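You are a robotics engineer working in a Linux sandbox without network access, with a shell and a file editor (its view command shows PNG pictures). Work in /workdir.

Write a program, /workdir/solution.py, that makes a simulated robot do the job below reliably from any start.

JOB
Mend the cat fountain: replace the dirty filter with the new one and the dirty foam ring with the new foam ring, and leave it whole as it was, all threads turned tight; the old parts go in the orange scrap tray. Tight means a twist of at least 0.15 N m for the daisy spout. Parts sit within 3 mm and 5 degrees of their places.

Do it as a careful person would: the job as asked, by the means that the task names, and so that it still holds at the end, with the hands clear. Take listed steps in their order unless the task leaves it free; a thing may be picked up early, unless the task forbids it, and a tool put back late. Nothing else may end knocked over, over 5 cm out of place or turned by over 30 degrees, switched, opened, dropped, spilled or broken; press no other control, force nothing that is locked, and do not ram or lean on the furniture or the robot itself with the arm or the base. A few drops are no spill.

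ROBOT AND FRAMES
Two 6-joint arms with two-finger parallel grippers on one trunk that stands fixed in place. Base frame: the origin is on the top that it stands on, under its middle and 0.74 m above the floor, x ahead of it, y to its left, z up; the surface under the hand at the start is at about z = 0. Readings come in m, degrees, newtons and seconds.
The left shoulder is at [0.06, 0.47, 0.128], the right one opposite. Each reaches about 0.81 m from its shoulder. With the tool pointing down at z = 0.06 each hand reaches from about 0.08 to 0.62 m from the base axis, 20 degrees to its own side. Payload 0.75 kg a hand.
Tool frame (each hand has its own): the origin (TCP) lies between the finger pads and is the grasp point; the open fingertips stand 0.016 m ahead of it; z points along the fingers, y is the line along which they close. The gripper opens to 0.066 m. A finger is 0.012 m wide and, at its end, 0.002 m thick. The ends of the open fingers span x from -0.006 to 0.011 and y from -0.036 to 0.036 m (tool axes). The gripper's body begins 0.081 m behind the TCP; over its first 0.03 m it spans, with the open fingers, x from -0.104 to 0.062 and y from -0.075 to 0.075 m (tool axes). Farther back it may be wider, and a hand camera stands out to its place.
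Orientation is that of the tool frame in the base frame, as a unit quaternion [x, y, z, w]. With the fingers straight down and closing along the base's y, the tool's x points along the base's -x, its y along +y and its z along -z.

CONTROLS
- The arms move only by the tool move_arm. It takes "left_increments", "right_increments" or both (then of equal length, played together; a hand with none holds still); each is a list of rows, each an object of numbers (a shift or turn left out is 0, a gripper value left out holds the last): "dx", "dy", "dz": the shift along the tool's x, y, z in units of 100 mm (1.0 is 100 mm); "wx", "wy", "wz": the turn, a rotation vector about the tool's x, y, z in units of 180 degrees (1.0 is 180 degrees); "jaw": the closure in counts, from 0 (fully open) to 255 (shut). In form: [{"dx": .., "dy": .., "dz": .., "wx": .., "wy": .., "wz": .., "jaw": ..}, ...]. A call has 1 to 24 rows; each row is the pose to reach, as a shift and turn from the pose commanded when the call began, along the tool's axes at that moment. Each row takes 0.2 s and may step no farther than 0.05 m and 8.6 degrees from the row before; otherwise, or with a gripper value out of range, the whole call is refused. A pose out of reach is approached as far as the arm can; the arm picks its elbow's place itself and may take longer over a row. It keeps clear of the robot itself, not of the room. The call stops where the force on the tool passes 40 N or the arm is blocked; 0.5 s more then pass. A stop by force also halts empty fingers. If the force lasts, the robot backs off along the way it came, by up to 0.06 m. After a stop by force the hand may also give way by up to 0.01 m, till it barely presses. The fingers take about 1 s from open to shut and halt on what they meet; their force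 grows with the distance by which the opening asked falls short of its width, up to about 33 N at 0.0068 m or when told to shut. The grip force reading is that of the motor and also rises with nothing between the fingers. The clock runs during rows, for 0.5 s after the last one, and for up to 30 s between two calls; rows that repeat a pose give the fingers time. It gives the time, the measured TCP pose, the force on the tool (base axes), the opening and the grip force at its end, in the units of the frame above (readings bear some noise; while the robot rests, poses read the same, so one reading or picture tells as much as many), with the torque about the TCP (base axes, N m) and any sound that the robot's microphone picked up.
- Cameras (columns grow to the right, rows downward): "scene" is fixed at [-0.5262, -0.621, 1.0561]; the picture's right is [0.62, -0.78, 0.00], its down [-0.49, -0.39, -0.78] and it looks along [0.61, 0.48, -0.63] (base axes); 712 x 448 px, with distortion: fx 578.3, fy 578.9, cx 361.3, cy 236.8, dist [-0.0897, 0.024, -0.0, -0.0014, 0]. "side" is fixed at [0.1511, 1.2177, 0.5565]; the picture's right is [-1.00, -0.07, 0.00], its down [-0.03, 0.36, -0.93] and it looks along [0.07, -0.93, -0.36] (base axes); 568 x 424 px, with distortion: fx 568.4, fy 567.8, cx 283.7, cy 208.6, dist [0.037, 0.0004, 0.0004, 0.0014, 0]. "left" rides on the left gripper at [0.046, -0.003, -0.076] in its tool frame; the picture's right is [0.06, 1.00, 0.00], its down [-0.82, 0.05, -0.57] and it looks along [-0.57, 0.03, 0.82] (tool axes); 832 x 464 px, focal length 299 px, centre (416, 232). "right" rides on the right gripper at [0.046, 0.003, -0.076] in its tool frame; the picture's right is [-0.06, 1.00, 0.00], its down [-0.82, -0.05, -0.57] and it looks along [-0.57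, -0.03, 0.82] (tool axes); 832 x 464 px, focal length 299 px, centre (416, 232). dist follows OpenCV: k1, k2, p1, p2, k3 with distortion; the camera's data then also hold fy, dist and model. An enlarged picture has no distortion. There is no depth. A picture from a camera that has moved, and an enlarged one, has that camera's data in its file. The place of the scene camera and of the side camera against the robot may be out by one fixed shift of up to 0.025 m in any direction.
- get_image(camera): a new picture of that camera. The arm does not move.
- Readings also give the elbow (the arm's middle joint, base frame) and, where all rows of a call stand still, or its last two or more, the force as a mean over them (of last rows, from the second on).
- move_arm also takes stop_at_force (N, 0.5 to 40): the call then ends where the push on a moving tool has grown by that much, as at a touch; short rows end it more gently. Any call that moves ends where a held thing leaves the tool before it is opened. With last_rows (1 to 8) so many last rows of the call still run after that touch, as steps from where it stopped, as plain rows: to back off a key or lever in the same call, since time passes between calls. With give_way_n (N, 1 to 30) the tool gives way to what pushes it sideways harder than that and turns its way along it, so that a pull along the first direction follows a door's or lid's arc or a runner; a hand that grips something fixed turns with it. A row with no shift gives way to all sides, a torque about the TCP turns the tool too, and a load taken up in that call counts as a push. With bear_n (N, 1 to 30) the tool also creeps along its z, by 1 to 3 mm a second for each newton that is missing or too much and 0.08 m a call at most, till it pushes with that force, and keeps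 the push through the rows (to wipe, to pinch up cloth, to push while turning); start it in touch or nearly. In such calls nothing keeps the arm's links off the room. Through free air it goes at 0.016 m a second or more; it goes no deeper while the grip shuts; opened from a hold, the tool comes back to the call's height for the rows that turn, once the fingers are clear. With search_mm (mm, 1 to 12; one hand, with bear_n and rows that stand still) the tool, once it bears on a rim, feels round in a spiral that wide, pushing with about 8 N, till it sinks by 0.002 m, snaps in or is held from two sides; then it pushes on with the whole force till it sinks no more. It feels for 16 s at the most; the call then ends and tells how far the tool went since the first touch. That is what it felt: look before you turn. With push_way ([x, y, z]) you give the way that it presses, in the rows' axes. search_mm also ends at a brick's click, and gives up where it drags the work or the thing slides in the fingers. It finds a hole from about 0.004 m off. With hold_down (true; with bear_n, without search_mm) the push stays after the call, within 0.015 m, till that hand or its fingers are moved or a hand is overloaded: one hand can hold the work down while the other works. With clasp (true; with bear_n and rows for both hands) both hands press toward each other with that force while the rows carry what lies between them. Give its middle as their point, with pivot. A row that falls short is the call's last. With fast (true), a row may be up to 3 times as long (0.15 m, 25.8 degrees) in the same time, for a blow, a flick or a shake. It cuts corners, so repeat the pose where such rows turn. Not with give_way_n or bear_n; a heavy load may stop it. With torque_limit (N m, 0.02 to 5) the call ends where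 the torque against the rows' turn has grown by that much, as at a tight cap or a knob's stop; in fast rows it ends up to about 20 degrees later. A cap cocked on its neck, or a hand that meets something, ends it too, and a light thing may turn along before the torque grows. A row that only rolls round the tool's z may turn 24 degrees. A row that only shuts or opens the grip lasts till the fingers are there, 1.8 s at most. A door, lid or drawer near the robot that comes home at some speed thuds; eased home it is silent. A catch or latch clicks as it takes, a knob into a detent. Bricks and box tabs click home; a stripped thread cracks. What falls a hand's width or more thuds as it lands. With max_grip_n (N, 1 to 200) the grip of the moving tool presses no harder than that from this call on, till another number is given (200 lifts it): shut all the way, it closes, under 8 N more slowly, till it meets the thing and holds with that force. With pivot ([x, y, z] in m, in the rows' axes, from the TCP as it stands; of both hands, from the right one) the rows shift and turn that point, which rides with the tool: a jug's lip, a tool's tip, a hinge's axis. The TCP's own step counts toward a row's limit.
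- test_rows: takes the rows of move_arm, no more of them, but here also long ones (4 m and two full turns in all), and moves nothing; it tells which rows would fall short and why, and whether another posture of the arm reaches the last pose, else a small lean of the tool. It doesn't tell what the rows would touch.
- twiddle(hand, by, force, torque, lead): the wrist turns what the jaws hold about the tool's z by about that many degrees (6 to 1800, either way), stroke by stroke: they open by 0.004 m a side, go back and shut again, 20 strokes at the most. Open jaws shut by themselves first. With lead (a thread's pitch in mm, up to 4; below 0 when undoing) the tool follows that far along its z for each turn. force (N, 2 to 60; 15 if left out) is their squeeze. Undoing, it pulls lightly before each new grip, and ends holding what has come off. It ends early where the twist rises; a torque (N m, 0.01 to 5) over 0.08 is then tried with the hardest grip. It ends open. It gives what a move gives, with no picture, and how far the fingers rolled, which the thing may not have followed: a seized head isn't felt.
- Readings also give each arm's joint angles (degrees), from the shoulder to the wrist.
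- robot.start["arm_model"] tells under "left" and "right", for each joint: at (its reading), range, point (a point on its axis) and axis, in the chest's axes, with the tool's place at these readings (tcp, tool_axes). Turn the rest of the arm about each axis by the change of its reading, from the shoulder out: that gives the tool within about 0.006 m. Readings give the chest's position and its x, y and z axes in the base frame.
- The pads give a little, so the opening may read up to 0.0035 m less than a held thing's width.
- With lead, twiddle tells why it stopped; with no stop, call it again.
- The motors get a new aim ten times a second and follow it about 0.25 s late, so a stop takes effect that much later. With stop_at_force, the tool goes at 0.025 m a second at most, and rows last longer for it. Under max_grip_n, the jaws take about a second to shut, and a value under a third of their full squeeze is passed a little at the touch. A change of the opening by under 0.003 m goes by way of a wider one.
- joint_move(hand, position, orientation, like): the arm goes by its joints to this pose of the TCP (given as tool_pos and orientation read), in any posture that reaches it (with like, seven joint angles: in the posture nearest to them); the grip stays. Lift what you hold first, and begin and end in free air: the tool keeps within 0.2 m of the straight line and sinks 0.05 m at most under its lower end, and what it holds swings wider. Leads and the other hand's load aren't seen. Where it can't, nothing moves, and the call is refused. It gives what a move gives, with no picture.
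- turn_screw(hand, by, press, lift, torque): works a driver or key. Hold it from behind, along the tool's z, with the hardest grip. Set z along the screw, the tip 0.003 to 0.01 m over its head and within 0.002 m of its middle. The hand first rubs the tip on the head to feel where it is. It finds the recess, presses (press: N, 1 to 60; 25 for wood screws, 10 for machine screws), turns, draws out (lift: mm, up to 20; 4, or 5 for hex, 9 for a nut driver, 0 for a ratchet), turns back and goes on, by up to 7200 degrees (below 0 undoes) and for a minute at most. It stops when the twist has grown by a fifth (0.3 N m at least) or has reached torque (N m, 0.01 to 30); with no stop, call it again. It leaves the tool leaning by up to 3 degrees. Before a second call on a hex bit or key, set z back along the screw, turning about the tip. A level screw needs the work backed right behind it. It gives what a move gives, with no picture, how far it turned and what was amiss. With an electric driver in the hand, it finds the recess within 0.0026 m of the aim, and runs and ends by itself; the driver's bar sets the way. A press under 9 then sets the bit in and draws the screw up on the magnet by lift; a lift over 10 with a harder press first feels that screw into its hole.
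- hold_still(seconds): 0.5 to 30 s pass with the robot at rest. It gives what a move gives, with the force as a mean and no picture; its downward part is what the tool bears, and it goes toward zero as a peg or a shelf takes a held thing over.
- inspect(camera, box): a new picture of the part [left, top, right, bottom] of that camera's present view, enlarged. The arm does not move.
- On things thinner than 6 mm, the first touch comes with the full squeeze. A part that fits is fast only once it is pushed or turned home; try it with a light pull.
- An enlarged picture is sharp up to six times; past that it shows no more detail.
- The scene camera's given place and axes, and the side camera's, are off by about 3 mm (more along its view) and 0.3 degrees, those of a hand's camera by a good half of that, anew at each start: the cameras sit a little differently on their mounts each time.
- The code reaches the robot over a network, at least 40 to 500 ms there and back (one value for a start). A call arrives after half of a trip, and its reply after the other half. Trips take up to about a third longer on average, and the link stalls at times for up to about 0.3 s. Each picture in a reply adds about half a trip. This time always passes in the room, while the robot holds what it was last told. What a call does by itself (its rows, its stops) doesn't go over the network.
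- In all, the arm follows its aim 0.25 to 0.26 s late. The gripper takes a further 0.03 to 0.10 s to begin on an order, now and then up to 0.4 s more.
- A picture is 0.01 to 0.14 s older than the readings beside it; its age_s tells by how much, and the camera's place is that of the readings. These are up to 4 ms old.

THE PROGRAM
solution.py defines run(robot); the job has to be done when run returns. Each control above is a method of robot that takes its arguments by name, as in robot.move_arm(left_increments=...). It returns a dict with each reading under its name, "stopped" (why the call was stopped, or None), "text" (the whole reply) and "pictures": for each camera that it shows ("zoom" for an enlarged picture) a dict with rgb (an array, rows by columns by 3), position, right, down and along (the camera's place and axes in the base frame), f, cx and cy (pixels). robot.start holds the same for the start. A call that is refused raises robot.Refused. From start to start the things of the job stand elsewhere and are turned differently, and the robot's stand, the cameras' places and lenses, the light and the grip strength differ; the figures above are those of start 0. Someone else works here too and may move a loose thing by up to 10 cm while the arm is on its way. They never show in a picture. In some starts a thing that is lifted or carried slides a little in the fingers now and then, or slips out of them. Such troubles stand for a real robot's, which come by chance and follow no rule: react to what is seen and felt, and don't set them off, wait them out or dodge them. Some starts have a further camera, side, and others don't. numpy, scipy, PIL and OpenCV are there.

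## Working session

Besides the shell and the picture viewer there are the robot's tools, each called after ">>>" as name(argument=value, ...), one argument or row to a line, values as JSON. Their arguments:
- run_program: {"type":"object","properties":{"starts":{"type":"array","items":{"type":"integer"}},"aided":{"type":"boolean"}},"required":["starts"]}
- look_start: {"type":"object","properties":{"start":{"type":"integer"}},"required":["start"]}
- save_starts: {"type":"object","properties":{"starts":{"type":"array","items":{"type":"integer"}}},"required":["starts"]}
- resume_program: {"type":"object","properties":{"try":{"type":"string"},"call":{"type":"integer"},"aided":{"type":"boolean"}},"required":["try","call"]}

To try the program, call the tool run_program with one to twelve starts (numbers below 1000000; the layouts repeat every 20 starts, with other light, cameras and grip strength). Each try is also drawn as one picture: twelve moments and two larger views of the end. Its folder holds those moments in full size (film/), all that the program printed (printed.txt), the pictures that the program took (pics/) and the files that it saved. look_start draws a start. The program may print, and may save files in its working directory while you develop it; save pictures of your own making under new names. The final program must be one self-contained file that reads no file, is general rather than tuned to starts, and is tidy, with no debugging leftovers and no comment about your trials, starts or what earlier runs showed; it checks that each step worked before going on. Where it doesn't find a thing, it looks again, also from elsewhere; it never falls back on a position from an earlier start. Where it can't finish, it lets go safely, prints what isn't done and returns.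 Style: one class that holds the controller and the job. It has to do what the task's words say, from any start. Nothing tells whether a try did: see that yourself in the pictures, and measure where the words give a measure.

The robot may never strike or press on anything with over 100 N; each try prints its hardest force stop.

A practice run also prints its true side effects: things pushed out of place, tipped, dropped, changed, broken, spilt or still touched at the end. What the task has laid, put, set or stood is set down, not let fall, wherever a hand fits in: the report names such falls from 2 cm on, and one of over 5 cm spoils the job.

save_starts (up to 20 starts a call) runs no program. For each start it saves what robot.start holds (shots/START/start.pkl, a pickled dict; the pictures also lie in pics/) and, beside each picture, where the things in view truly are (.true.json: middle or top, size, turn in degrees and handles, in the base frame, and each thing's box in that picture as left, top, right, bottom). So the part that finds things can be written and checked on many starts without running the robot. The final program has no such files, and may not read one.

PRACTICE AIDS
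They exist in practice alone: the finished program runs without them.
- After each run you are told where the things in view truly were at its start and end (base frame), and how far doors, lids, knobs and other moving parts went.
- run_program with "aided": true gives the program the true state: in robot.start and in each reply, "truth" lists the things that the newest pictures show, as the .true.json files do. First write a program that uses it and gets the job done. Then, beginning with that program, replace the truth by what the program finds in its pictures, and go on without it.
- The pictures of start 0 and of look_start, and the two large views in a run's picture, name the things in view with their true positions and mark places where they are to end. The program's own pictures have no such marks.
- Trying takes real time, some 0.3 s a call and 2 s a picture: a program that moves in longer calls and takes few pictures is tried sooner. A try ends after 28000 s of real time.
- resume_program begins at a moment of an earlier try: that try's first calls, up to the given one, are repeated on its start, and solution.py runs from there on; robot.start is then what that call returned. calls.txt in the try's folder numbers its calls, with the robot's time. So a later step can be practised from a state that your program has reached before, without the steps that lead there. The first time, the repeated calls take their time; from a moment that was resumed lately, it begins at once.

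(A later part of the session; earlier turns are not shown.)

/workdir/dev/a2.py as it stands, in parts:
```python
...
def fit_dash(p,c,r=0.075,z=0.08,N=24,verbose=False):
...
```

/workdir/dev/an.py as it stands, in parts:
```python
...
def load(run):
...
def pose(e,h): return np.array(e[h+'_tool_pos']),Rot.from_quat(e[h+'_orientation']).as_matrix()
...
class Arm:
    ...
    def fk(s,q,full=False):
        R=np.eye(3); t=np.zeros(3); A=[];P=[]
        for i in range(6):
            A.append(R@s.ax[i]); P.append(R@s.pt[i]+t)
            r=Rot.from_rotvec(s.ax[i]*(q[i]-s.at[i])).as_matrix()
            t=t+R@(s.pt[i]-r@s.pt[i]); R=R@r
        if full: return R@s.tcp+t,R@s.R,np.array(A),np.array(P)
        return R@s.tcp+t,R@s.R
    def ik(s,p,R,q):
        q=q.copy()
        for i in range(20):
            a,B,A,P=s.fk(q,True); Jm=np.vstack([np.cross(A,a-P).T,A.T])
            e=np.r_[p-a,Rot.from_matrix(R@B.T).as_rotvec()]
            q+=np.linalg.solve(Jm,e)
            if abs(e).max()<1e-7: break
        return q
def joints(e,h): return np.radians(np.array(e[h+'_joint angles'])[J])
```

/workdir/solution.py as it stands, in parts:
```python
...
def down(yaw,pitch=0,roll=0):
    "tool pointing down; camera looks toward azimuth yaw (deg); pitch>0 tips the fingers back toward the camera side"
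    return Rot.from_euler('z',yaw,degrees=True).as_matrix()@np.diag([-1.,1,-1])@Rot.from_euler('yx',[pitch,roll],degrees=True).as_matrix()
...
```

```bash
cd /workdir/dev; ls ../runs; cat > a5.py <<'E'
from an import *
from a2 import fit_dash
out={}
for run in ['004_start6','004_start26','004_start11','004_start19']:
    L=load(run); c=np.array([t for t in L[0]['truth'] if t['name']=='cat fountain'][0]['centre']); c[2]=0
    for h in ('left','right'):
        arm=Arm(L[0]['arm_model'][h],np.array([0,0,0.128])); rows=[]; prev=None;qprev=None
        for e in L:
            if e['call']!='get_image' or h not in e['pictures']: continue
            p=e['pictures'][h]
            try: D,a,Rc=fit_dash(p,c,r=0.08,z=0.0743)
            except Exception: continue
            if len(a)<8: continue
            for it in range(3):
                P=np.c_[c[0]+0.08*np.cos(a),c[1]+0.08*np.sin(a),np.full(len(a),0.0743)]
                def res(x):
                    Y=(P-p['position']-x[:3])@Rot.from_rotvec(x[3:]).as_matrix()@Rc.T
                    return (Y[:,:2]/Y[:,2:]*p['f']+[p['cx'],p['cy']]-D).ravel()
                s=least_squares(res,np.zeros(6),loss='cauchy',f_scale=0.3); ok=abs(s.fun).reshape(-1,2).max(1)<0.5; D=D[ok]; a=a[ok]
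                if len(a)<8: break
            if len(a)<9 or s.fun.std()>0.12: continue
            tp,tR=pose(e,h); q=arm.ik(tp,tR,joints(e,h)); qc=arm.ik(*e['cmd'][h],q)
            rows.append(dict(D=D,a=a,Rc=Rc,C=p['position'],f=p['f'],x=s.x,q=q,qc=qc,tp=tp,tR=tR,F=np.r_[e[h+'_ft_force'],e[h+'_moment']]))
        out[run,h]=(c,L[0]['arm_model'][h],rows)
        print(run,h,len(rows))
pickle.dump(out,open('cal.pkl','wb'))
E
python3 a5.py; cat > a6.py <<'E'
from an import *
out=pickle.load(open('cal.pkl','rb'))
for k in list(out)[:3]:
    c,m,rows=out[k]; arm=Arm(m,np.array([0,0,0.128])); print(k)
    for r in rows[:14]:
        dR=Rot.from_rotvec(r['x'][3:]).as_matrix(); C=r['C']+r['x'][:3]; tp=C+dR@(r['tp']-r['C']); tR=dR@r['tR']
        qt=arm.ik(tp,tR,r['q'])
        print(np.round(np.degrees(r['q'])),'tcp err',np.round((tp-r['tp'])*1e3,1),'rot',np.round(np.degrees(r['x'][3:]),1),'dq',np.round(np.degrees(qt-r['q']),2),'slack',np.round(np.degrees(r['qc']-r['q']),1))
E
python3 a6.py
```

```text
002_start1
003_start3
004_start11
004_start19
004_start26
004_start6
004_start6 left 24
004_start6 right 24
004_start26 left 24
004_start26 right 24
004_start11 left 21
004_start11 right 24
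004_start19 left 24
004_start19 right 24
('004_start6', 'left')
[ 73.  23.  57.   2. 108.   3.] tcp err [4.1 7.1 4.5] rot [ 0.4  3.  -0.3] dq [-1.91 -0.08 -0.52  2.59  1.99 -1.68] slack [-0.5  0.7 -0.6  0.7  0.4 -0.6]
[71. -5. 95.  6. 81. -1.] tcp err [11.2  8.9  3.7] rot [ 0.2  4.5 -1.3] dq [-4.89  0.56 -1.11  4.95  3.27 -5.75] slack [-0.9 -0.9 -0.2  1.   0.1 -1.1]
[ 72.  31.  44.   1. 115. -34.] tcp err [3.3 6.  4.5] rot [ 0.4  2.8 -0.2] dq [-1.59  0.19 -1.02  2.52  2.09 -0.98] slack [-0.1  0.7 -0.4  0.5  0.1 -0.2]
[ 70.  26.  54.   1. 114. -37.] tcp err [5.9 4.4 4.8] rot [ 0.3  2.5 -0.3] dq [-1.7   0.76 -1.9   1.87  2.41 -1.6 ] slack [-0.5 -1.8  0.7  0.5 -0.6 -0.2]
[ 62.  13.  69.   2. 100. -63.] tcp err [ 8.  -0.8  3.6] rot [-0.5  3.5 -0.5] dq [-2.43  2.2  -3.66  3.29  2.94 -2.26] slack [-0.6 -1.  -0.2  0.6 -0.1 -0.5]
[ 70.  15.  69.   5.  94. -14.] tcp err [3.8 6.1 4.3] rot [ 0.3  3.8 -0.7] dq [-2.37  0.43 -1.21  3.61  2.69 -2.37] slack [-0.2  0.6 -0.3  0.7 -0.2  0.1]
[ 73.  26.  59.  -2. 103. -37.] tcp err [3.4 5.4 3.9] rot [ 0.1  2.9 -0.2] dq [-1.68 -0.09 -0.52  2.45  1.57 -1.69] slack [-0.1  0.4 -0.   0.5  0.1 -0.6]
[ 67.  16.  74.  -5.  93. -62.] tcp err [6.8 0.2 2.6] rot [-0.6  3.4 -0.4] dq [-2.32  1.11 -2.25  3.2   1.74 -2.82] slack [-0.3 -1.2 -0.2  0.5  0.2 -0.3]
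[ 73.  13.  81.  -2.  80. -20.] tcp err [4.1 5.9 3. ] rot [-0.1  4.  -1. ] dq [-2.61 -0.05 -0.56  4.22  1.86 -3.88] slack [-0.1 -1.6  0.7  0.6 -0.5 -0. ]
[ 65.  11.  71.  -1. 110. -36.] tcp err [11.8  2.3  3.5] rot [-0.2  2.8 -0.8] dq [-2.76  1.58 -2.71  1.93  2.24 -3.36] slack [-0.5 -1.4  0.2  0.3 -0.2 -0.5]
[ 57.  12.  80.  10.  85. -80.] tcp err [ 9.5 -5.6  4.8] rot [-0.3  4.2 -2. ] dq [-2.33  3.81 -5.9   3.77  5.   -3.37] slack [-0.5  0.6  0.7  0.7 -0.3 -0.6]
[ 61.   8.  76.  13.  97. -38.] tcp err [8.3 2.8 5.4] rot [ 0.3  3.9 -0.8] dq [-2.75  2.11 -3.31  3.29  4.07 -2.22] slack [-0.4 -1.3 -0.5  0.5  0.3 -0.3]
[ 75.  35.  41.  -5. 119.   1.] tcp err [3.2 6.7 3.7] rot [ 0.2  2.4 -0.1] dq [-1.41 -0.67  0.49  2.07  0.95 -1.05] slack [-0.1  0.3 -0.2  0.5  0.2  0.2]
[74. -1. 94. -5. 76. -6.] tcp err [9.3 7.5 1.6] rot [-0.3  4.4 -0.8] dq [-4.25 -0.18 -0.33  5.31  1.34 -5.55] slack [-0.6 -1.   0.   0.9  0.  -1. ]
('004_start6', 'right')
[ 62.  33.  38.  15. 112. -74.] tcp err [-6.1 11.2  0.9] rot [ 2.1 -1.5 -0.9] dq [ 1.34 -0.66  0.85 -0.59 -3.13  1.33] slack [-0.   1.1 -1.1  0.5  0.7 -0.3]
[ 55.  33.  43.  14. 112. -81.] tcp err [-5.6 10.5 -0.1] rot [ 1.9 -1.7 -1. ] dq [ 1.28 -1.19  1.8  -0.38 -3.59  1.42] slack [-0.2 -0.5 -0.8  0.1  0.2 -0.2]
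[ 79.  39.  26. -14. 115. -51.] tcp err [-6.1 12.1  1.4] rot [ 2.2 -1.2 -0.1] dq [ 1.24  2.48 -4.81 -0.95  0.19  0.95] slack [-0.3 -0.6  1.6  0.5 -0.9  0.3]
[ 74.  26.  58.  -2.  95. -26.] tcp err [-4.8 12.2  1.7] rot [ 2.2 -1.3 -0.1] dq [ 1.21  0.54 -1.11 -0.74 -1.83  1.35] slack [-0.5 -1.8  0.6  0.7 -0.3  0. ]
[ 70.  22.  64.  -1. 101. -33.] tcp err [-4.5 12.   0.1] rot [ 2.2 -1.5 -0.4] dq [ 1.27  0.24 -0.58 -0.46 -2.19  1.69] slack [-0.3 -1.2 -0.2  0.5  0.9 -0.1]
[ 72.  24.  50.   3. 117. -11.] tcp err [-3.6 11.3 -1.2] rot [ 2.3 -1.3 -0.2] dq [ 1.08  0.24 -0.47 -0.45 -2.41  1.05] slack [ 0.1  0.8 -0.8  0.5  0.6  0.3]
[ 75.  26.  53. -13. 102. -47.] tcp err [-6.2 11.7  1.6] rot [ 2.3 -1.3 -0.3] dq [ 1.37  0.45 -0.92 -0.67 -1.68  1.96] slack [-0.   0.1  0.1  0.5 -0.1 -0.1]
[ 60.  24.  64.  14.  92. -72.] tcp err [-4.6 10.9  1.5] rot [ 2.  -1.7 -0.7] dq [ 1.33 -0.43  0.35 -0.55 -2.87  1.39] slack [-0.5 -1.   0.5  0.6  0.  -0.4]
[ 71.  39.  39.   9. 108.  10.] tcp err [-3.6 10.7  0.2] rot [ 2.  -1.3 -0.5] dq [ 0.94  0.47 -1.08 -0.58 -1.87  1.03] slack [-0.   0.3 -0.   0.7 -0.1  0.3]
[ 64.  -2.  95.  10.  84. -22.] tcp err [-1.3 11.1  2.1] rot [ 2.  -1.6 -0.1] dq [ 1.31  0.13 -0.46 -0.66 -2.41  1.06] slack [ 0.1 -1.   0.9  0.7 -0.6  0.2]
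[ 66.  13.  79.  12.  83. -29.] tcp err [-2.5 11.1  2.3] rot [ 2.  -1.5 -0.2] dq [ 1.19  0.12 -0.51 -0.67 -2.32  0.99] slack [ 0.4  0.7 -0.1  0.3 -0.3 -0.1]
[ 63.  22.  61.   9.  89. -85.] tcp err [-5.9 10.5  2.8] rot [ 2.1 -1.5 -0.5] dq [ 1.44 -0.48  0.43 -0.72 -2.75  1.53] slack [-0.2  1.  -1.1  0.4  0.5 -0.3]
[ 70.   5.  95.   3.  69. -19.] tcp err [-3.6 11.4  3.9] rot [ 2.2 -1.4 -0.2] dq [ 1.41  0.09 -0.53 -0.95 -2.17  1.69] slack [-0.  -0.9  0.1  0.5  0.1  0.1]
[ 64.  15.  80.   5.  76. -66.] tcp err [-5.9 10.3  3.2] rot [ 2.1 -1.6 -1.3] dq [ 1.64 -0.48  0.37 -1.03 -2.69  2.84] slack [-0.2  0.5 -0.4  0.2  0.2 -0.2]
('004_start26', 'left')
[ 73.  24.  56.   2. 108.   2.] tcp err [2.4 6.2 2.1] rot [ 0.4  3.2 -0.4] dq [-1.73 -0.03 -0.11  2.8   1.61 -1.5 ] slack [-0.4  0.1  0.5  0.6  0.  -0.6]
[70. -5. 94.  6. 81. -1.] tcp err [9.6 7.5 1.5] rot [ 0.1  4.7 -1.4] dq [-4.64  0.68 -0.78  5.15  2.82 -5.66] slack [-0.6 -1.3  0.2  0.6  0.3 -0.5]
[ 72.  31.  43.   1. 115. -34.] tcp err [0.4 6.5 2. ] rot [ 0.4  3.  -0.1] dq [-1.36 -0.38  0.49  2.72  1.28 -0.69] slack [-0.1  0.4  0.   0.5 -0.1 -0.4]
[ 69.  26.  55.   2. 113. -37.] tcp err [2.6 4.9 2.5] rot [ 0.3  2.8 -0.1] dq [-1.47  0.26 -0.61  2.19  1.72 -1.22] slack [-0.2 -1.3 -0.5  0.4  0.4 -0.1]
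[ 61.  13.  69.   2. 100. -64.] tcp err [ 5.2 -0.6  1.3] rot [-0.4  3.8 -0.9] dq [-2.17  1.97 -2.85  3.43  2.64 -2.42] slack [-0.3 -1.2 -0.1  0.4  0.2 -0.3]
[ 70.  15.  68.   5.  94. -14.] tcp err [1.5 5.5 2. ] rot [ 0.3  4.1 -1.1] dq [-2.16  0.4  -0.72  3.87  2.33 -2.59] slack [-0.2  0.5 -0.1  0.6 -0.   0.1]
[ 73.  25.  60.  -2. 103. -37.] tcp err [0.4 6.  1.2] rot [ 0.2  3.1 -0.4] dq [-1.44 -0.43  0.55  2.67  0.96 -1.61] slack [-0.2  0.4 -0.3  0.4  0.3 -0.6]
[ 67.  16.  73.  -5.  94. -62.] tcp err [ 3.5  1.4 -0.1] rot [-0.5  3.6 -0.5] dq [-2.04  0.69 -1.09  3.32  1.19 -2.57] slack [-0.3 -1.5  0.3  0.4 -0.1 -0.4]
[ 73.  13.  81.  -2.  80. -20.] tcp err [1.9 5.1 0.6] rot [-0.   4.2 -1.4] dq [-2.4   0.05 -0.24  4.42  1.53 -4.15] slack [-0.2 -1.6  0.5  0.6 -0.3 -0. ]
[ 65.  10.  72.  -0. 109. -37.] tcp err [8.9 2.5 0.8] rot [-0.2  3.  -0.8] dq [-2.51  1.23 -1.67  2.19  1.68 -3.08] slack [-0.2 -1.1 -0.7  0.1  0.7 -0.2]
[ 57.  12.  81.  10.  85. -81.] tcp err [ 4.1 -2.3  3.2] rot [-0.3  4.5 -0.1] dq [-2.06  2.41 -3.51  3.88  3.77 -1.53] slack [-0.2  1.  -0.3  0.4  0.6 -0.2]
[ 61.   8.  76.  13.  96. -38.] tcp err [5.8 2.2 3.8] rot [ 0.2  4.2 -1. ] dq [-2.51  2.01 -2.8   3.5   3.77 -2.3 ] slack [-0.1 -0.7 -1.2  0.6  0.7  0.1]
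[ 75.  35.  40.  -5. 119.   1.] tcp err [1.7 6.3 0.6] rot [ 0.1  2.6 -0.1] dq [-1.31 -0.98  1.64  2.35  0.13 -0.89] slack [-0.2  0.3  0.2  0.4  0.1  0.3]
[74. -1. 94. -5. 76. -6.] tcp err [ 7.4  6.6 -0.9] rot [-0.3  4.6 -1. ] dq [-4.01 -0.12  0.08  5.43  0.89 -5.49] slack [-0.8 -1.1  0.   1.  -0.2 -1.1]
```

```bash
cd /workdir/dev; cat > a7.py <<'E'
from an import *
import sys
out=pickle.load(open('cal.pkl','rb'))
def gtorque(arm,q):
    # crude link masses
    a,B,A,P=arm.fk(q,True)
    pts=[( (P[1]+P[2])/2,0.8,2),((P[2]+P[4])/2,0.7,3),(a-B[:,2]*0.13,0.7,6)]
    t=np.zeros(6)
    for c,m,n in pts:
        for i in range(n): t[i]+=A[i]@np.cross(c-P[i],[0,0,-9.81*m])
    return t
def fit(k,use):
    c,m,rows=out[k]; arm=Arm(m,np.array([0,0,0.128]))
    names=dict(ph=1,dq=6,cam=6,base=6,sag=6,c=3,slack=6,geo=2,bl=6)
    for r in rows: r['g']=gtorque(arm,r['q']); r['fk']=arm.fk(r['q'])
    ph0=np.angle(np.mean([np.exp(24j*r['a'][0]) for r in rows]))/24
    def unpack(x):
        d={};i=0
        for n,l in names.items():
            if n in use: d[n]=x[i:i+l]; i+=l
            else: d[n]=np.zeros(l)
        return d
    def res(x,det=False):
        d=unpack(x); o=[]
        for r in rows:
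            q=r['q']+d['dq']+d['sag']*r['g']+d['slack']*(r['qc']-r['q'])+d['bl']*np.tanh(r['g']/0.05); p,R=arm.fk(q); p0,R0=r['fk']
            Bm=Rot.from_rotvec(d['base'][3:]).as_matrix(); p=arm.pt[1]+Bm@(p-arm.pt[1])+d['base'][:3]; R=Bm@R
            C=p+R@(R0.T@(r['C']-p0)+d['cam'][:3]); Rc=r['Rc']@R0@Rot.from_rotvec(d['cam'][3:]).as_matrix().T@R.T
            a=ph0+d['ph'][0]+np.round((r['a']-ph0)*24/2/np.pi)*2*np.pi/24
            rr=0.08+d['geo'][0]
            P=np.c_[c[0]+rr*np.cos(a),c[1]+rr*np.sin(a),np.full(len(a),0.0743+d['geo'][1])]+d['c']
            Y=(P-C)@Rc.T; o.append((Y[:,:2]/Y[:,2:]*r['f']+[416,232]-r['D']).ravel())
        if det: return o
        return np.r_[np.concatenate(o),x*3]
    n=sum(l for a,l in names.items() if a in use)
    s=least_squares(res,np.zeros(n),method='lm'); d=unpack(s.x)
    print(k,use,'rms %.2f'%s.fun.std(),'ph',np.degrees(ph0+d['ph']).round(1))
    for a in use:
        v=d[a]
        if a in('dq','sag','bl'): print('    ',a,np.degrees(v).round(2))
        if a in('cam','base'): print('    ',a,(v[:3]*1e3).round(1),np.degrees(v[3:]).round(2))
        if a in('c','geo'): print('    ',a,(v*1e3).round(2))
        if a=='slack': print('    ',a,v.round(2))
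if __name__=='__main__':
    for k in list(out)[:2]:
        for use in (['ph','dq'],['ph','dq','cam'],['ph','dq','cam','sag'],['ph','dq','cam','base'],['ph','dq','cam','base','sag','slack','geo']): fit(k,use)
E
time python3 a7.py
```

```text
('004_start6', 'left') ['ph', 'dq'] rms 0.50 ph [13.9]
     dq [-1.9  -0.56  0.23  3.56  1.22  4.72]
('004_start6', 'left') ['ph', 'dq', 'cam'] rms 0.22 ph [13.4]
     dq [-1.73 -0.1  -0.17  3.47  1.43 -8.85]
     cam [ -0.  -11.1  -1.2] [ -0.23  -0.25 -13.24]
('004_start6', 'left') ['ph', 'dq', 'cam', 'sag'] rms 0.19 ph [13.5]
     dq [-1.73 -0.61 -0.57  3.47  1.25 -6.36]
     cam [-0.1 -8.4 -1.1] [ -0.09  -0.08 -10.78]
     sag [ 0.    0.05  0.21  0.2  -0.14 -0.75]
('004_start6', 'left') ['ph', 'dq', 'cam', 'base'] rms 0.19 ph [9.2]
     dq [ 1.26  0.66 -0.1   3.41  1.15 -4.99]
     cam [ 0.2 -7.2 -1.4] [-0.08 -0.11 -9.36]
     base [32.8 10.   1.4] [-0.64 -0.11 -1.26]
('004_start6', 'left') ['ph', 'dq', 'cam', 'base', 'sag', 'slack', 'geo'] rms 0.15 ph [9.2]
     dq [ 1.27 -0.11 -0.53  3.4   1.03 -4.53]
     cam [ 0.1 -6.5  0. ] [ 0.02  0.02 -8.94]
     base [33.2 10.   1.3] [-0.33  0.06 -1.27]
     sag [ 0.    0.02  0.21  0.61  0.44 -0.28]
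     slack [-0.01  0.01  0.02  0.02  0.04 -0.01]
     geo [ 0.36 -1.3 ]
('004_start6', 'right') ['ph', 'dq'] rms 1.05 ph [-1.7]
     dq [ 1.18 -0.09 -0.3  -0.5  -2.32  0.95]
('004_start6', 'right') ['ph', 'dq', 'cam'] rms 0.28 ph [-1.1]
     dq [ 1.05  0.2  -0.39 -0.43 -1.99 11.77]
     cam [-2.1 -9.  -0.7] [  0.39  -0.22 -11.57]
('004_start6', 'right') ['ph', 'dq', 'cam', 'sag'] rms 0.25 ph [-1.1]
     dq [ 1.03 -0.38  0.01 -0.4  -2.15 14.19]
     cam [ -3.1 -11.2  -0.2] [  0.3   -0.08 -13.98]
     sag [ 0.    0.06 -0.05  0.26  0.39  0.21]
('004_start6', 'right') ['ph', 'dq', 'cam', 'base'] rms 0.25 ph [-2.1]
     dq [ 0.04  1.01 -0.32 -0.44 -2.36  5.39]
     cam [-2.7 -5.  -0.8] [ 0.16  0.01 -5.19]
     base [-9.3  0.6  0.9] [ 0.67 -0.39  0.04]
('004_start6', 'right') ['ph', 'dq', 'cam', 'base', 'sag', 'slack', 'geo'] rms 0.18 ph [-2.1]
     dq [ 0.04 -0.43  0.1  -0.4  -2.45  2.64]
     cam [-2.2 -3.  -1.6] [ 0.13  0.01 -2.44]
     base [-8.9  0.6  0.4] [-0.52  0.17  0.04]
     sag [ 0.   -0.   -0.08 -0.35  0.    0.18]
     slack [ 0.01  0.   -0.02 -0.06 -0.01  0.03]
     geo [ 0.45 -0.38]
real	0m29.854s
user	0m29.953s
sys	0m0.128s
```

```bash
cd /workdir/dev; cat > k_head.py <<'E'
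"""Mend the cat fountain: change its filter and foam ring and close it up again."""
from types import SimpleNamespace

import cv2
import numpy as np
from scipy.ndimage import map_coordinates
from scipy.optimize import least_squares
from scipy.spatial.transform import Rotation

HANDS = ("left", "right")
JOINTS = [0, 1, 3, 4, 5, 6]
UP = np.array([0.0, 0.0, 1.0])
DEG = np.pi / 180

# Half the play that friction leaves in each joint, from the shoulder out.
PLAY = np.array([0.26, 0.95, 0.5, 0.1, 0.27, 0.09]) * DEG
OPEN = 0.066
TIP = 0.016

DASHES, DASH_R, DASH_Z = 24, 0.0803, 0.0738


class Trouble(Exception):
    """A step did not work."""


class FountainJob:
    def __init__(self, robot):
        self.robot = robot
        self.state = robot.start
        self.arms = {hand: self.new_arm(hand) for hand in HANDS}
        self.fountain = None
        self.dash_phase = 0.0
        self.dash_views = []

E
cat > k_kin.py <<'E'
    # ---------------------------------------------------------------- kinematics

    @staticmethod
    def turn(vector):
        return cv2.Rodrigues(np.asarray(vector, float))[0]

    @staticmethod
    def turn_of(matrix):
        return Rotation.from_matrix(matrix).as_rotvec()

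    @staticmethod
    def heading(angle):
        return np.array([np.cos(angle), np.sin(angle)])

    @staticmethod
    def angle_of(vector):
        return np.arctan2(vector[1], vector[0])

    @staticmethod
    def wrap(angle):
        return (angle + np.pi) % (2 * np.pi) - np.pi

    def downward(self, yaw, pitch=0.0, roll=0.0):
        """Tool axes with the fingers down and the camera facing yaw; pitch > 0 makes it look more steeply down."""
        return self.turn(UP * yaw) @ np.diag([-1.0, 1.0, -1.0]) @ self.turn([0, pitch, 0]) @ self.turn([roll, 0, 0])

    def new_arm(self, hand):
        model = self.state["arm_model"][hand]
        chest = np.array(self.state["chest position"])
        axes = np.array(model["axis"])[JOINTS]
        picture = self.state["pictures"][hand]
        tcp = np.array(model["tcp"]) + chest
        tool = Rotation.from_matrix(np.array(model["tool_axes"]).T).as_matrix()
        points = np.array(model["point"])[JOINTS] + chest
        return SimpleNamespace(
            at=np.array(model["at"])[JOINTS] * DEG, limits=np.array(model["range"])[JOINTS] * DEG,
            axes=axes / np.linalg.norm(axes, axis=1)[:, None], points=points, shoulder=points[1, :2],
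            tcp=tcp, tool=tool, mount=(tool.T @ (picture["position"] - tcp), self.picture_axes(picture) @ tool),
            offsets=np.zeros(6), mount_error=np.zeros(6), slack=np.zeros(6), calibrated=False)

    def chain(self, hand, q):
        """Tool place and axes, and each joint's axis and a point on it, at joint angles q."""
        arm = self.arms[hand]
        rotation, shift = np.eye(3), np.zeros(3)
        axes, points = np.empty((6, 3)), np.empty((6, 3))
        for i in range(6):
            axes[i], points[i] = rotation @ arm.axes[i], rotation @ arm.points[i] + shift
            rotation = rotation @ self.turn(arm.axes[i] * (q[i] - arm.at[i]))
            shift = points[i] - rotation @ arm.points[i]
        return rotation @ arm.tcp + shift, rotation @ arm.tool, axes, points

    def solve(self, hand, place, tool, q=None):
        """Joint angles that give this tool pose, or None."""
        arm = self.arms[hand]
        if q is None:
            q = np.array([self.angle_of(place[:2] - arm.shoulder) * arm.axes[0, 2], 0, 90 * DEG, 0, 90 * DEG, 0])
            _, have, axes, _ = self.chain(hand, q)
            q[5] = np.arctan2(np.cross(have[:, 1], tool[:, 1]) @ axes[5], have[:, 1] @ tool[:, 1])
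        for _ in range(30):
            at, have, axes, points = self.chain(hand, q)
            miss = np.r_[place - at, cv2.Rodrigues(tool @ have.T)[0].ravel()]
            if np.abs(miss).max() < 2e-5:
                return q
            jacobian = np.vstack([np.cross(axes, at - points).T, axes.T])
            step = np.linalg.solve(jacobian.T @ jacobian + 1e-7 * np.eye(6), jacobian.T @ miss)
            q = q + step * min(1.0, 0.5 / np.abs(step).max())
        return None

    def joints_for(self, hand, place, tool, near=None, spare=2 * DEG):
        """Motor angles that truly put the tool there, or None where it is out of reach."""
        arm = self.arms[hand]
        q = self.solve(hand, np.asarray(place, float), tool, None if near is None else near + arm.offsets)
        if q is None:
            return None
        q = q - arm.offsets
        inside = (q > arm.limits[:, 0] + spare).all() and (q < arm.limits[:, 1] - spare).all()
        return q if inside and q[2] > 10 * DEG + spare and abs(q[3]) < 80 * DEG else None

    def joints(self, hand):
        """Motor angles now; the pose reading gives them more finely than their own readings."""
        rough = np.array(self.state[hand + "_joint angles"])[JOINTS] * DEG
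        tool = Rotation.from_quat(self.state[hand + "_orientation"]).as_matrix()
        fine = self.solve(hand, np.array(self.state[hand + "_tool_pos"]), tool, rough)
        return fine if fine is not None and np.abs(fine - rough).max() < DEG else rough

    def pose(self, hand):
        """Where the tool truly is."""
        return self.chain(hand, self.joints(hand) + self.arms[hand].offsets)[:2]

    def yaw(self, hand):
        return self.angle_of(self.pose(hand)[1][:, 1]) - np.pi / 2

    def bearing(self, hand, place):
        return self.angle_of(np.asarray(place)[:2] - self.arms[hand].shoulder)

    def gap(self, hand):
        return self.state[hand + "_finger_gap"]

    # ---------------------------------------------------------------- motion

    def call(self, control, **arguments):
        reply = getattr(self.robot, control)(**arguments)
        if "left_tool_pos" in reply:
            self.state = reply
        return reply

    def follow(self, hand, path, opening=None, **options):
        """Drive the motors through these angles, leading each by its play. Gives the reason for a stop, if any."""
        arm = self.arms[hand]
        last = self.joints(hand)
        place, tool = self.chain(hand, last + arm.slack)[:2]
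        aims = []
        for q in path:
            arm.slack = np.clip(arm.slack + (q - last) / (0.06 * DEG) * PLAY, -PLAY, PLAY)
            aims.append(self.chain(hand, q + arm.slack)[:2])
            last = q
        calls = -(-len(aims) // 24)
        for part in np.array_split(np.arange(len(aims)), calls):
            rows = []
            for i in part:
                shift = tool.T @ (aims[i][0] - place) * 10
                roll = self.turn_of(tool.T @ aims[i][1]) / np.pi
                rows.append(dict(zip(("dx", "dy", "dz", "wx", "wy", "wz"), np.r_[shift, roll].tolist())))
                if opening is not None:
                    rows[-1]["jaw"] = self.jaw(opening)
            stopped = self.call("move_arm", **{hand + "_increments": rows}, **options)["stopped"]
            if stopped:
                arm.slack = np.zeros(6)
                return stopped
            place, tool = aims[part[-1]]
        return None

    @staticmethod
    def jaw(opening):
        return int(round(255 * np.clip(1 - opening / OPEN, 0, 1)))

    def plan(self, hand, place, tool, step=0.03, swing=False):
        """Motor angles along a straight line to the pose, or (swing) along an arc round the shoulder."""
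        arm, q = self.arms[hand], self.joints(hand)
        start, start_tool = self.pose(hand)
        place = np.asarray(place, float)
        sweep = self.wrap(self.bearing(hand, place) - self.bearing(hand, start)) if swing else 0.0
        centre = np.r_[arm.shoulder, 0]
        back = self.turn(-UP * sweep)
        end, end_tool = centre + back @ (place - centre), back @ tool
        goal = self.joints_for(hand, place, tool, spare=0)
        if goal is None:
            raise Trouble(f"a pose is out of the {hand} arm's reach")
        spin = (goal[5] - q[5]) * np.sign(arm.axes[5] @ arm.tool[:, 2])
        rest = self.turn_of((start_tool @ self.turn(UP * spin)).T @ end_tool)
        radius = max(np.linalg.norm(p[:2] - arm.shoulder) for p in (start, place))
        length = np.hypot(np.linalg.norm(end - start), sweep * radius)
        angle = max(abs(spin + rest[2] - sweep), abs(sweep) / 2) + np.linalg.norm(rest[:2])
        count = int(np.ceil(max(length / step, angle / (5.5 * DEG), 1)))
        pace = np.ones(count) if count < 3 else np.r_[0.4, np.ones(count - 1), 0.45, 0.15]
        path = []
        for s in np.cumsum(pace) / pace.sum():
            round_z = self.turn(UP * sweep * s)
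            q = self.joints_for(hand, centre + round_z @ (start + s * (end - start) - centre),
                                round_z @ start_tool @ self.turn(UP * spin * s) @ self.turn(rest * s), q, spare=-DEG)
            if q is None:
                raise Trouble(f"a path leaves the {hand} arm's reach")
            path.append(q)
        return path

    def move(self, hand, place, tool, step=0.03, swing=False, opening=None):
        stopped = self.follow(hand, self.plan(hand, place, tool, step, swing), opening)
        if stopped:
            raise Trouble(f"the {hand} hand met something: {stopped}")

    def settle(self, hand, place, tool, within=0.0006, tries=5):
        """Trim the pose until the readings agree with it."""
        for _ in range(tries):
            at, have = self.pose(hand)
            miss = (at - place) * [1, 1, 0.5]
            if np.linalg.norm(miss) < within and np.linalg.norm(self.turn_of(have.T @ tool)) < within * 12:
                return
            self.move(hand, place, tool)

    def set_fingers(self, hand, opening, force=None):
        options = {} if force is None else {"max_grip_n": force}
        self.call("move_arm", **{hand + "_increments": [{"jaw": self.jaw(opening)}] * 2}, **options)

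E
cat > k_cal.py <<'E'
    # ---------------------------------------------------------------- cameras

    @staticmethod
    def picture_axes(picture):
        return Rotation.from_matrix(np.array([picture["right"], picture["down"], picture["along"]])).as_matrix()

    def camera_pose(self, hand, q, offsets, mount_error):
        place, tool = self.chain(hand, q + offsets)[:2]
        seat, axes = self.arms[hand].mount
        return place + tool @ (seat + mount_error[:3]), axes @ self.turn(mount_error[3:]) @ tool.T

    def look(self, hand):
        """A picture from the hand's camera, with the camera's true pose."""
        picture = self.call("get_image", camera=hand)["pictures"][hand]
        seat, axes = self.arms[hand].mount
        tool = self.picture_axes(picture).T @ axes
        q = self.solve(hand, picture["position"] - tool @ seat, tool, self.joints(hand))
        view = SimpleNamespace(hand=hand, q=self.joints(hand) if q is None else q, rgb=picture["rgb"], f=picture["f"],
                               centre=np.array([picture["cx"], picture["cy"]]) - 0.5, gap=self.gap(hand))
        return self.place_view(view)

    def place_view(self, view):
        arm = self.arms[view.hand]
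        view.place, view.axes = self.camera_pose(view.hand, view.q, arm.offsets, arm.mount_error)
        view.tcp, view.tool = self.chain(view.hand, view.q + arm.offsets)[:2]
        return view

    @staticmethod
    def project(view, points):
        local = (points - view.place) @ view.axes.T
        return local[..., :2] / np.maximum(local[..., 2:], 1e-3) * view.f + view.centre

    @staticmethod
    def on_level(view, pixels, z):
        """Where the rays through these pixels meet the level z (far away for those that never do)."""
        pixels = np.asarray(pixels, float)
        rays = np.concatenate([(pixels - view.centre) / view.f, np.ones(pixels.shape[:-1] + (1,))], -1) @ view.axes
        return view.place + rays * (z - view.place[2]) / np.minimum(rays[..., 2:], -1e-3)

    # ---------------------------------------------------------------- calibration on the dish's ring of dashes

    @staticmethod
    def dark_spots(rgb):
        """Middles of the small dark spots that lie wholly on white."""
        grey = cv2.cvtColor(rgb, cv2.COLOR_RGB2GRAY).astype(np.float32)
        ground = cv2.morphologyEx(grey, cv2.MORPH_CLOSE, np.ones((21, 21)))
        count, labels, stats, _ = cv2.connectedComponentsWithStats(((grey < 0.6 * ground) & (ground > 90)).astype(np.uint8))
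        darkest = rgb.min(2)
        spots = []
        for i in range(1, count):
            x, y, w, h, area = stats[i]
            if not 5 < area < 600 or min(x, y) < 4 or x + w + 4 > grey.shape[1] or y + h + 4 > grey.shape[0]:
                continue
            box = np.s_[y - 4:y + h + 4, x - 4:x + w + 4]
            near, mid, far = (cv2.dilate((labels[box] == i).astype(np.uint8), np.ones((n, n))) > 0 for n in (3, 4, 6))
            white = np.median(grey[box][far & ~near])
            if np.percentile(darkest[box][far & ~mid], 5) < 0.62 * white:
                continue
            weight = np.clip(white - grey[box], 0, None) * near
            rows, columns = np.mgrid[box]
            spots.append([(weight * columns).sum() / weight.sum(), (weight * rows).sum() / weight.sum()])
        return np.array(spots).reshape(-1, 2)

    def dash_points(self, centre, angles):
        return np.c_[centre + DASH_R * self.heading(angles).T, np.full(len(angles), DASH_Z)]

    def find_dashes(self, view):
        """The dish's dashes in a view: their pixels, their angles round the dish and the dish's middle; or None."""
        pixels = self.dark_spots(view.rgb)
        points = self.on_level(view, pixels, DASH_Z)[:, :2]
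        near = np.linalg.norm(points - view.place[:2], axis=1) < 0.7
        pixels, points = pixels[near], points[near]
        if len(points) < 9:
            return None
        centres = (points[:, None] + DASH_R * self.heading(np.arange(48) * np.pi / 24).T).reshape(-1, 2)
        off_ring = np.abs(np.linalg.norm(points - centres[:, None], axis=2) - DASH_R)
        inside = (np.linalg.norm(points - centres[:, None], axis=2) < DASH_R - 0.025).sum(1)
        votes = np.maximum(0, 1 - off_ring / 0.012).sum(1) - 0.5 * inside
        for _ in range(4):
            best = votes.argmax()
            found = self.match_dashes(view, pixels[off_ring[best] < 0.02], points[off_ring[best] < 0.02], centres[best])
            if found:
                return found
            votes[np.linalg.norm(centres - centres[best], axis=1) < 0.01] = -np.inf
        return None

    def match_dashes(self, view, pixels, points, centre):
        """Number the dashes by freeing the camera's pose until they lie evenly on their ring."""
        if len(pixels) < 9:
            return None
        pitch = 2 * np.pi / DASHES

        def shifted(x):
            return SimpleNamespace(place=view.place + x[:3], axes=view.axes @ self.turn([x[3], x[4], 0]), f=view.f, centre=view.centre)

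        def round_ring(x):
            radii = np.linalg.norm(self.on_level(shifted(x), pixels, DASH_Z)[:, :2] - centre, axis=1)
            return np.r_[(radii - DASH_R) / 0.0005, x[2] / 0.01, x[3:] / (4 * DEG)]

        x = least_squares(round_ring, np.zeros(5), loss="soft_l1", x_scale=0.01).x
        for _ in range(3):
            angles = self.angle_of((self.on_level(shifted(x), pixels, DASH_Z)[:, :2] - centre).T)
            phase = np.angle(np.exp(1j * DASHES * angles).sum()) / DASHES
            numbers = np.round((angles - phase) / pitch)
            fit = least_squares(lambda y: (self.project(shifted(y), self.dash_points(centre, y[5] + numbers * pitch)) - pixels).ravel(),
                                np.r_[x[:5], phase], loss="cauchy", f_scale=0.5, x_scale=0.01)
            x = fit.x
        good = np.abs(fit.fun).reshape(-1, 2).max(1) < 0.45
        if good.sum() < 9 or abs(x[2]) > 0.05 or np.abs(x[3:5]).max() > 12 * DEG:
            return None
        middle = self.on_level(view, self.project(shifted(x), np.r_[centre, DASH_Z]), DASH_Z)[:2]
        return SimpleNamespace(view=view, pixels=pixels[good], angles=x[5] + numbers[good] * pitch, centre=middle)

    def fit_arm(self, hand, sightings):
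        """Joint offsets, camera mount and the fountain's place (as this arm sees it) that explain all its sightings."""
        arm, pitch = self.arms[hand], 2 * np.pi / DASHES
        spread = np.r_[np.full(6, 2.5 * DEG), np.full(3, 0.002), np.full(3, 0.25 * DEG)]

        def misfit(x):
            out = [x[:12] / spread]
            for seen in sightings:
                place, axes = self.camera_pose(hand, seen.view.q, x[:6], x[6:12])
                view = SimpleNamespace(place=place, axes=axes, f=seen.view.f, centre=seen.view.centre)
                error = self.project(view, self.dash_points(x[12:14], x[14] + seen.numbers * pitch)) - seen.pixels
                mean = error.mean(0)
                out += [(error - mean).ravel() / 0.15, mean / 0.25]
            return np.concatenate(out)

        newest = sightings[-1]
        if len(sightings) == 1:
            arm.fountain, arm.dash_phase = newest.centre, newest.angles[0]
        newest.numbers = np.round((newest.angles - newest.angles[0]) / pitch) + np.round((newest.angles[0] - arm.dash_phase) / pitch)
        fit = least_squares(misfit, np.r_[arm.offsets, arm.mount_error, arm.fountain, arm.dash_phase], x_scale=0.01, method="lm")
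        arm.offsets, arm.mount_error, arm.fountain, arm.dash_phase = fit.x[:6], fit.x[6:12], fit.x[12:14], fit.x[14]
        return np.sqrt(np.mean(fit.fun ** 2))

    def viewpoint(self, hand, target, side, back, z, pitch=0.0, roll=0.0):
        """A tool pose, back from target and turned by side from the arm's own line; None if it is not safe to take."""
        yaw = self.bearing(hand, target) + side
        place = np.r_[target[:2] - back * self.heading(yaw), z]
        tool = self.downward(yaw, pitch, roll)
        if np.linalg.norm(place[:2]) < 0.19 or np.linalg.norm(place[:2] - self.arms[hand].shoulder) < 0.15:
            return None
        if place[0] < 0.02 or self.joints_for(hand, place, tool, spare=5 * DEG) is None:
            return None
        return place, tool

    def calibrate(self, hand, centre):
        """Look at the dish from many sides and fit the arm's errors to what is seen."""
        wishes = [(0, 0.09, 0.24, 0, 0), (-35, 0.11, 0.21, -8, 8), (-70, 0.05, 0.2, 5, -8), (-20, 0.02, 0.2, 14, 0),
                  (10, 0.16, 0.19, -14, -8), (35, 0.1, 0.25, 0, 8), (70, 0.06, 0.19, 0, 8), (40, 0.02, 0.21, 14, -8),
                  (0, 0.07, 0.18, 0, 0)]
        sightings = []
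        for side, back, z, pitch, roll in wishes:
            poses = (self.viewpoint(hand, centre, side * share * DEG, back + more, z - 0.02 * (share < 1 and z > 0.2),
                                    pitch * share * DEG, roll * DEG)
                     for share, more in ((1, 0), (1, 0.03), (0.7, 0.03), (0.7, 0.06), (0.5, 0.09), (0.3, 0.12)))
            pose = next(filter(None, poses), None)
            if pose is None:
                continue
            self.move(hand, *pose, swing=True)
            self.call("hold_still", seconds=0.5)
            seen = self.find_dashes(self.look(hand))
            if seen:
                sightings.append(seen)
                error = self.fit_arm(hand, sightings)
                centre = self.arms[hand].fountain
        self.arms[hand].sightings = sightings
        self.arms[hand].calibrated = len(sightings) >= 4 and error < 2.5
        return error

    def park(self, hand):
        place, tool = self.pose(hand)
        if place[2] < 0.2:
            self.move(hand, np.r_[place[:2], 0.2], tool)
        shoulder = self.arms[hand].shoulder
        self.move(hand, np.r_[shoulder + [0.22, 0], 0.25], self.downward(0), swing=True)

E
cat > dbg.py <<'E'
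import pickle, sys, glob, os, copy
import numpy as np, cv2
np.set_printoptions(precision=4,suppress=True,linewidth=200)
LOG=None
def log(*a):
    global LOG
    if LOG is None: LOG=open('dbg.txt','a',buffering=1)
    print(*a,file=LOG)
def make(Base):
    class Dbg(Base):
        def __init__(s,robot,resume=None):
            s.truths={}; s.views=[]
            if resume:
                d=pickle.load(open(resume,'rb')); s.__dict__.update(d); s.robot=robot; s.views=[]
                if 'left_tool_pos' in robot.start: s.state=robot.start
            else:
                s.ncall=0; Base.__init__(s,robot)
            s.take(robot.start)
        def take(s,r):
            for t in r.get('truth') or []: s.truths[t['name']+('' if 'centre' in t else ' top')]=t
        def call(s,control,**kw):
            r=Base.call(s,control,**kw); s.ncall+=1; s.take(r)
            h=kw.get('hand') or ('left' if 'left_increments' in kw else 'right' if 'right_increments' in kw else None)
            ex={k:v for k,v in r.items() if k not in('text','pictures','truth','time_s','taken') and not k.startswith(('left_','right_','chest','left joints','right joints')) and v is not None}
            short={k:(len(v) if k.endswith('increments') else v) for k,v in kw.items()}
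            if h:
                p,R=s.pose(h); tilt=np.degrees(R[:2,2])
                log(f'#{s.ncall} t={r["time_s"]:.0f}',control,short,'p',np.round(p*1e3,1),'tilt',tilt.round(1),'yaw %.0f'%np.degrees(s.yaw(h)),'F',r[h+'_ft_force'],'gap %.1f'%(r[h+'_finger_gap']*1e3),r[h+'_gripper_force'],ex or '')
            elif control!='get_image': log(f'#{s.ncall}',control,short,ex or '')
            return r
        def look(s,hand):
            v=Base.look(s,hand); v.n=s.ncall; v.truth=copy.deepcopy(s.truths); s.keep(v); log(f'#{s.ncall} look',hand); return v
        def keep(s,v):
            os.makedirs('v',exist_ok=True); d=dict(v.__dict__); d.pop('rgb'); pickle.dump(d,open(f'v/{v.n:03d}.pkl','wb')); cv2.imwrite(f'v/{v.n:03d}.png',v.rgb[:,:,::-1])
        def checkpoint(s,tag=''):
            d={k:v for k,v in s.__dict__.items() if k not in('robot','views')}
            pickle.dump(d,open(f'ck{s.ncall}.pkl','wb')); log('CHECKPOINT',s.ncall,tag)
        def tell(s,*names):
            for n in names:
                t=s.truths.get(n); log('   truth',n,t and {k:t[k] for k in('centre','size','yaw','tilt','foot_top_z') if k in t})
        def zoom(s,cam,point,r,tag):
            from lib0 import project
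            p=s.call('get_image',camera=cam)['pictures'][cam]; u=project(p,np.array(point,float))[0]; k=p['f']*r/np.linalg.norm(point-p['position'])
            H,W=p['rgb'].shape[:2]; box=[int(max(0,u[0]-k*W/H)),int(max(0,u[1]-k)),int(min(W,u[0]+k*W/H)),int(min(H,u[1]+k))]
            z=s.call('inspect',camera=cam,box=box)['pictures']['zoom']; cv2.imwrite(f'z_{tag}.png',z['rgb'][:,:,::-1]); return z
    return Dbg
E
cat > mkx.sh <<'E'
#!/bin/bash
# build an experiment: core parts + debugging wrapper + script
cd /workdir/dev
cat k_head.py k_kin.py k_cal.py $(ls k_see.py k_map.py k_job.py 2>/dev/null) > core.py
{ cat core.py; echo; echo "import sys; sys.path.insert(0,'/workdir/dev'); import dbg; from dbg import log; Dbg=dbg.make(FountainJob)"; cat $1; } > ../solution.py
E
chmod +x mkx.sh
cat > x1.py <<'E'
def run(robot):
    s=Dbg(robot); c=np.array(s.truths['cat fountain']['centre'])[:2]
    s.park('right'); s.park('left'); h='left'
    e=s.calibrate(h,c+[0.01,-0.01]); a=s.arms[h]
    log('cal',e,len(a.sightings),a.offsets/DEG,a.mount_error[:3]*1e3,a.mount_error[3:]/DEG,a.fountain,c)
    c=a.fountain; R=s.downward(s.bearing(h,c))
    s.move(h,np.r_[c,0.175],R); s.settle(h,np.r_[c,0.175],R); s.look(h)
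    s.move(h,np.r_[c,0.138],R,step=0.01); s.settle(h,np.r_[c,0.138],R); s.look(h)
    s.checkpoint()
    s.zoom('side',np.r_[c,0.11],0.06,'a')
    for k in range(6):
        r=s.call('twiddle',hand=h,by=-180,force=20,lead=-2); s.look(h); s.tell('daisy spout','cat fountain','drinking dish')
        s.checkpoint()
        if s.gap(h)<0.058: break
    s.zoom('side',np.r_[c,0.11],0.06,'b')
E
./mkx.sh x1.py
```

```text
(no output)
```

>>> run_program(
  starts=[3],
  aided=true,
)

```text
start 3: the program ran to its end; ended at 227 s after 55 calls; force stops 0; side effects: fount dish is still touched; fount daisy is still touched; picture: runs/005_start3/film.png
truly, at the start (base frame, m): cat fountain middle [0.238, 0.094, 0.047], turned -87.0 degrees; new foam ring middle [0.076, 0.19, 0.009], turned -86.0 degrees; new filter middle [0.068, 0.289, 0.007], turned -86.0 degrees; drinking dish middle [0.238, 0.094, 0.084], turned -87.0 degrees; daisy spout middle [0.238, 0.094, 0.111], turned -87.0 degrees; orange scrap tray top [0.21, -0.26, 0.004], turned -90.0 degrees; leaflet middle [0.54, 0.017, 0.133], turned -102.0 degrees; orange scrap tray middle [0.21, -0.26, 0.013], turned -90.0 degrees; small scrubbing brush middle [0.579, 0.503, 0.042], turned -75.0 degrees
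truly, at the end (base frame, m): cat fountain middle [0.238, 0.091, 0.047], turned -87.0 degrees; new foam ring middle [0.076, 0.19, 0.009], turned -86.0 degrees; new filter middle [0.068, 0.289, 0.007], turned -86.0 degrees; drinking dish middle [0.238, 0.091, 0.084], turned -86.0 degrees; daisy spout middle [0.238, 0.091, 0.116], turned 91.0 degrees; orange scrap tray top [0.21, -0.26, 0.004], turned -90.0 degrees; leaflet middle [0.54, 0.017, 0.133], turned -102.0 degrees; orange scrap tray middle [0.21, -0.26, 0.013], turned -90.0 degrees; watering can middle [0.59, -0.46, 0.106], turned -90.0 degrees
```

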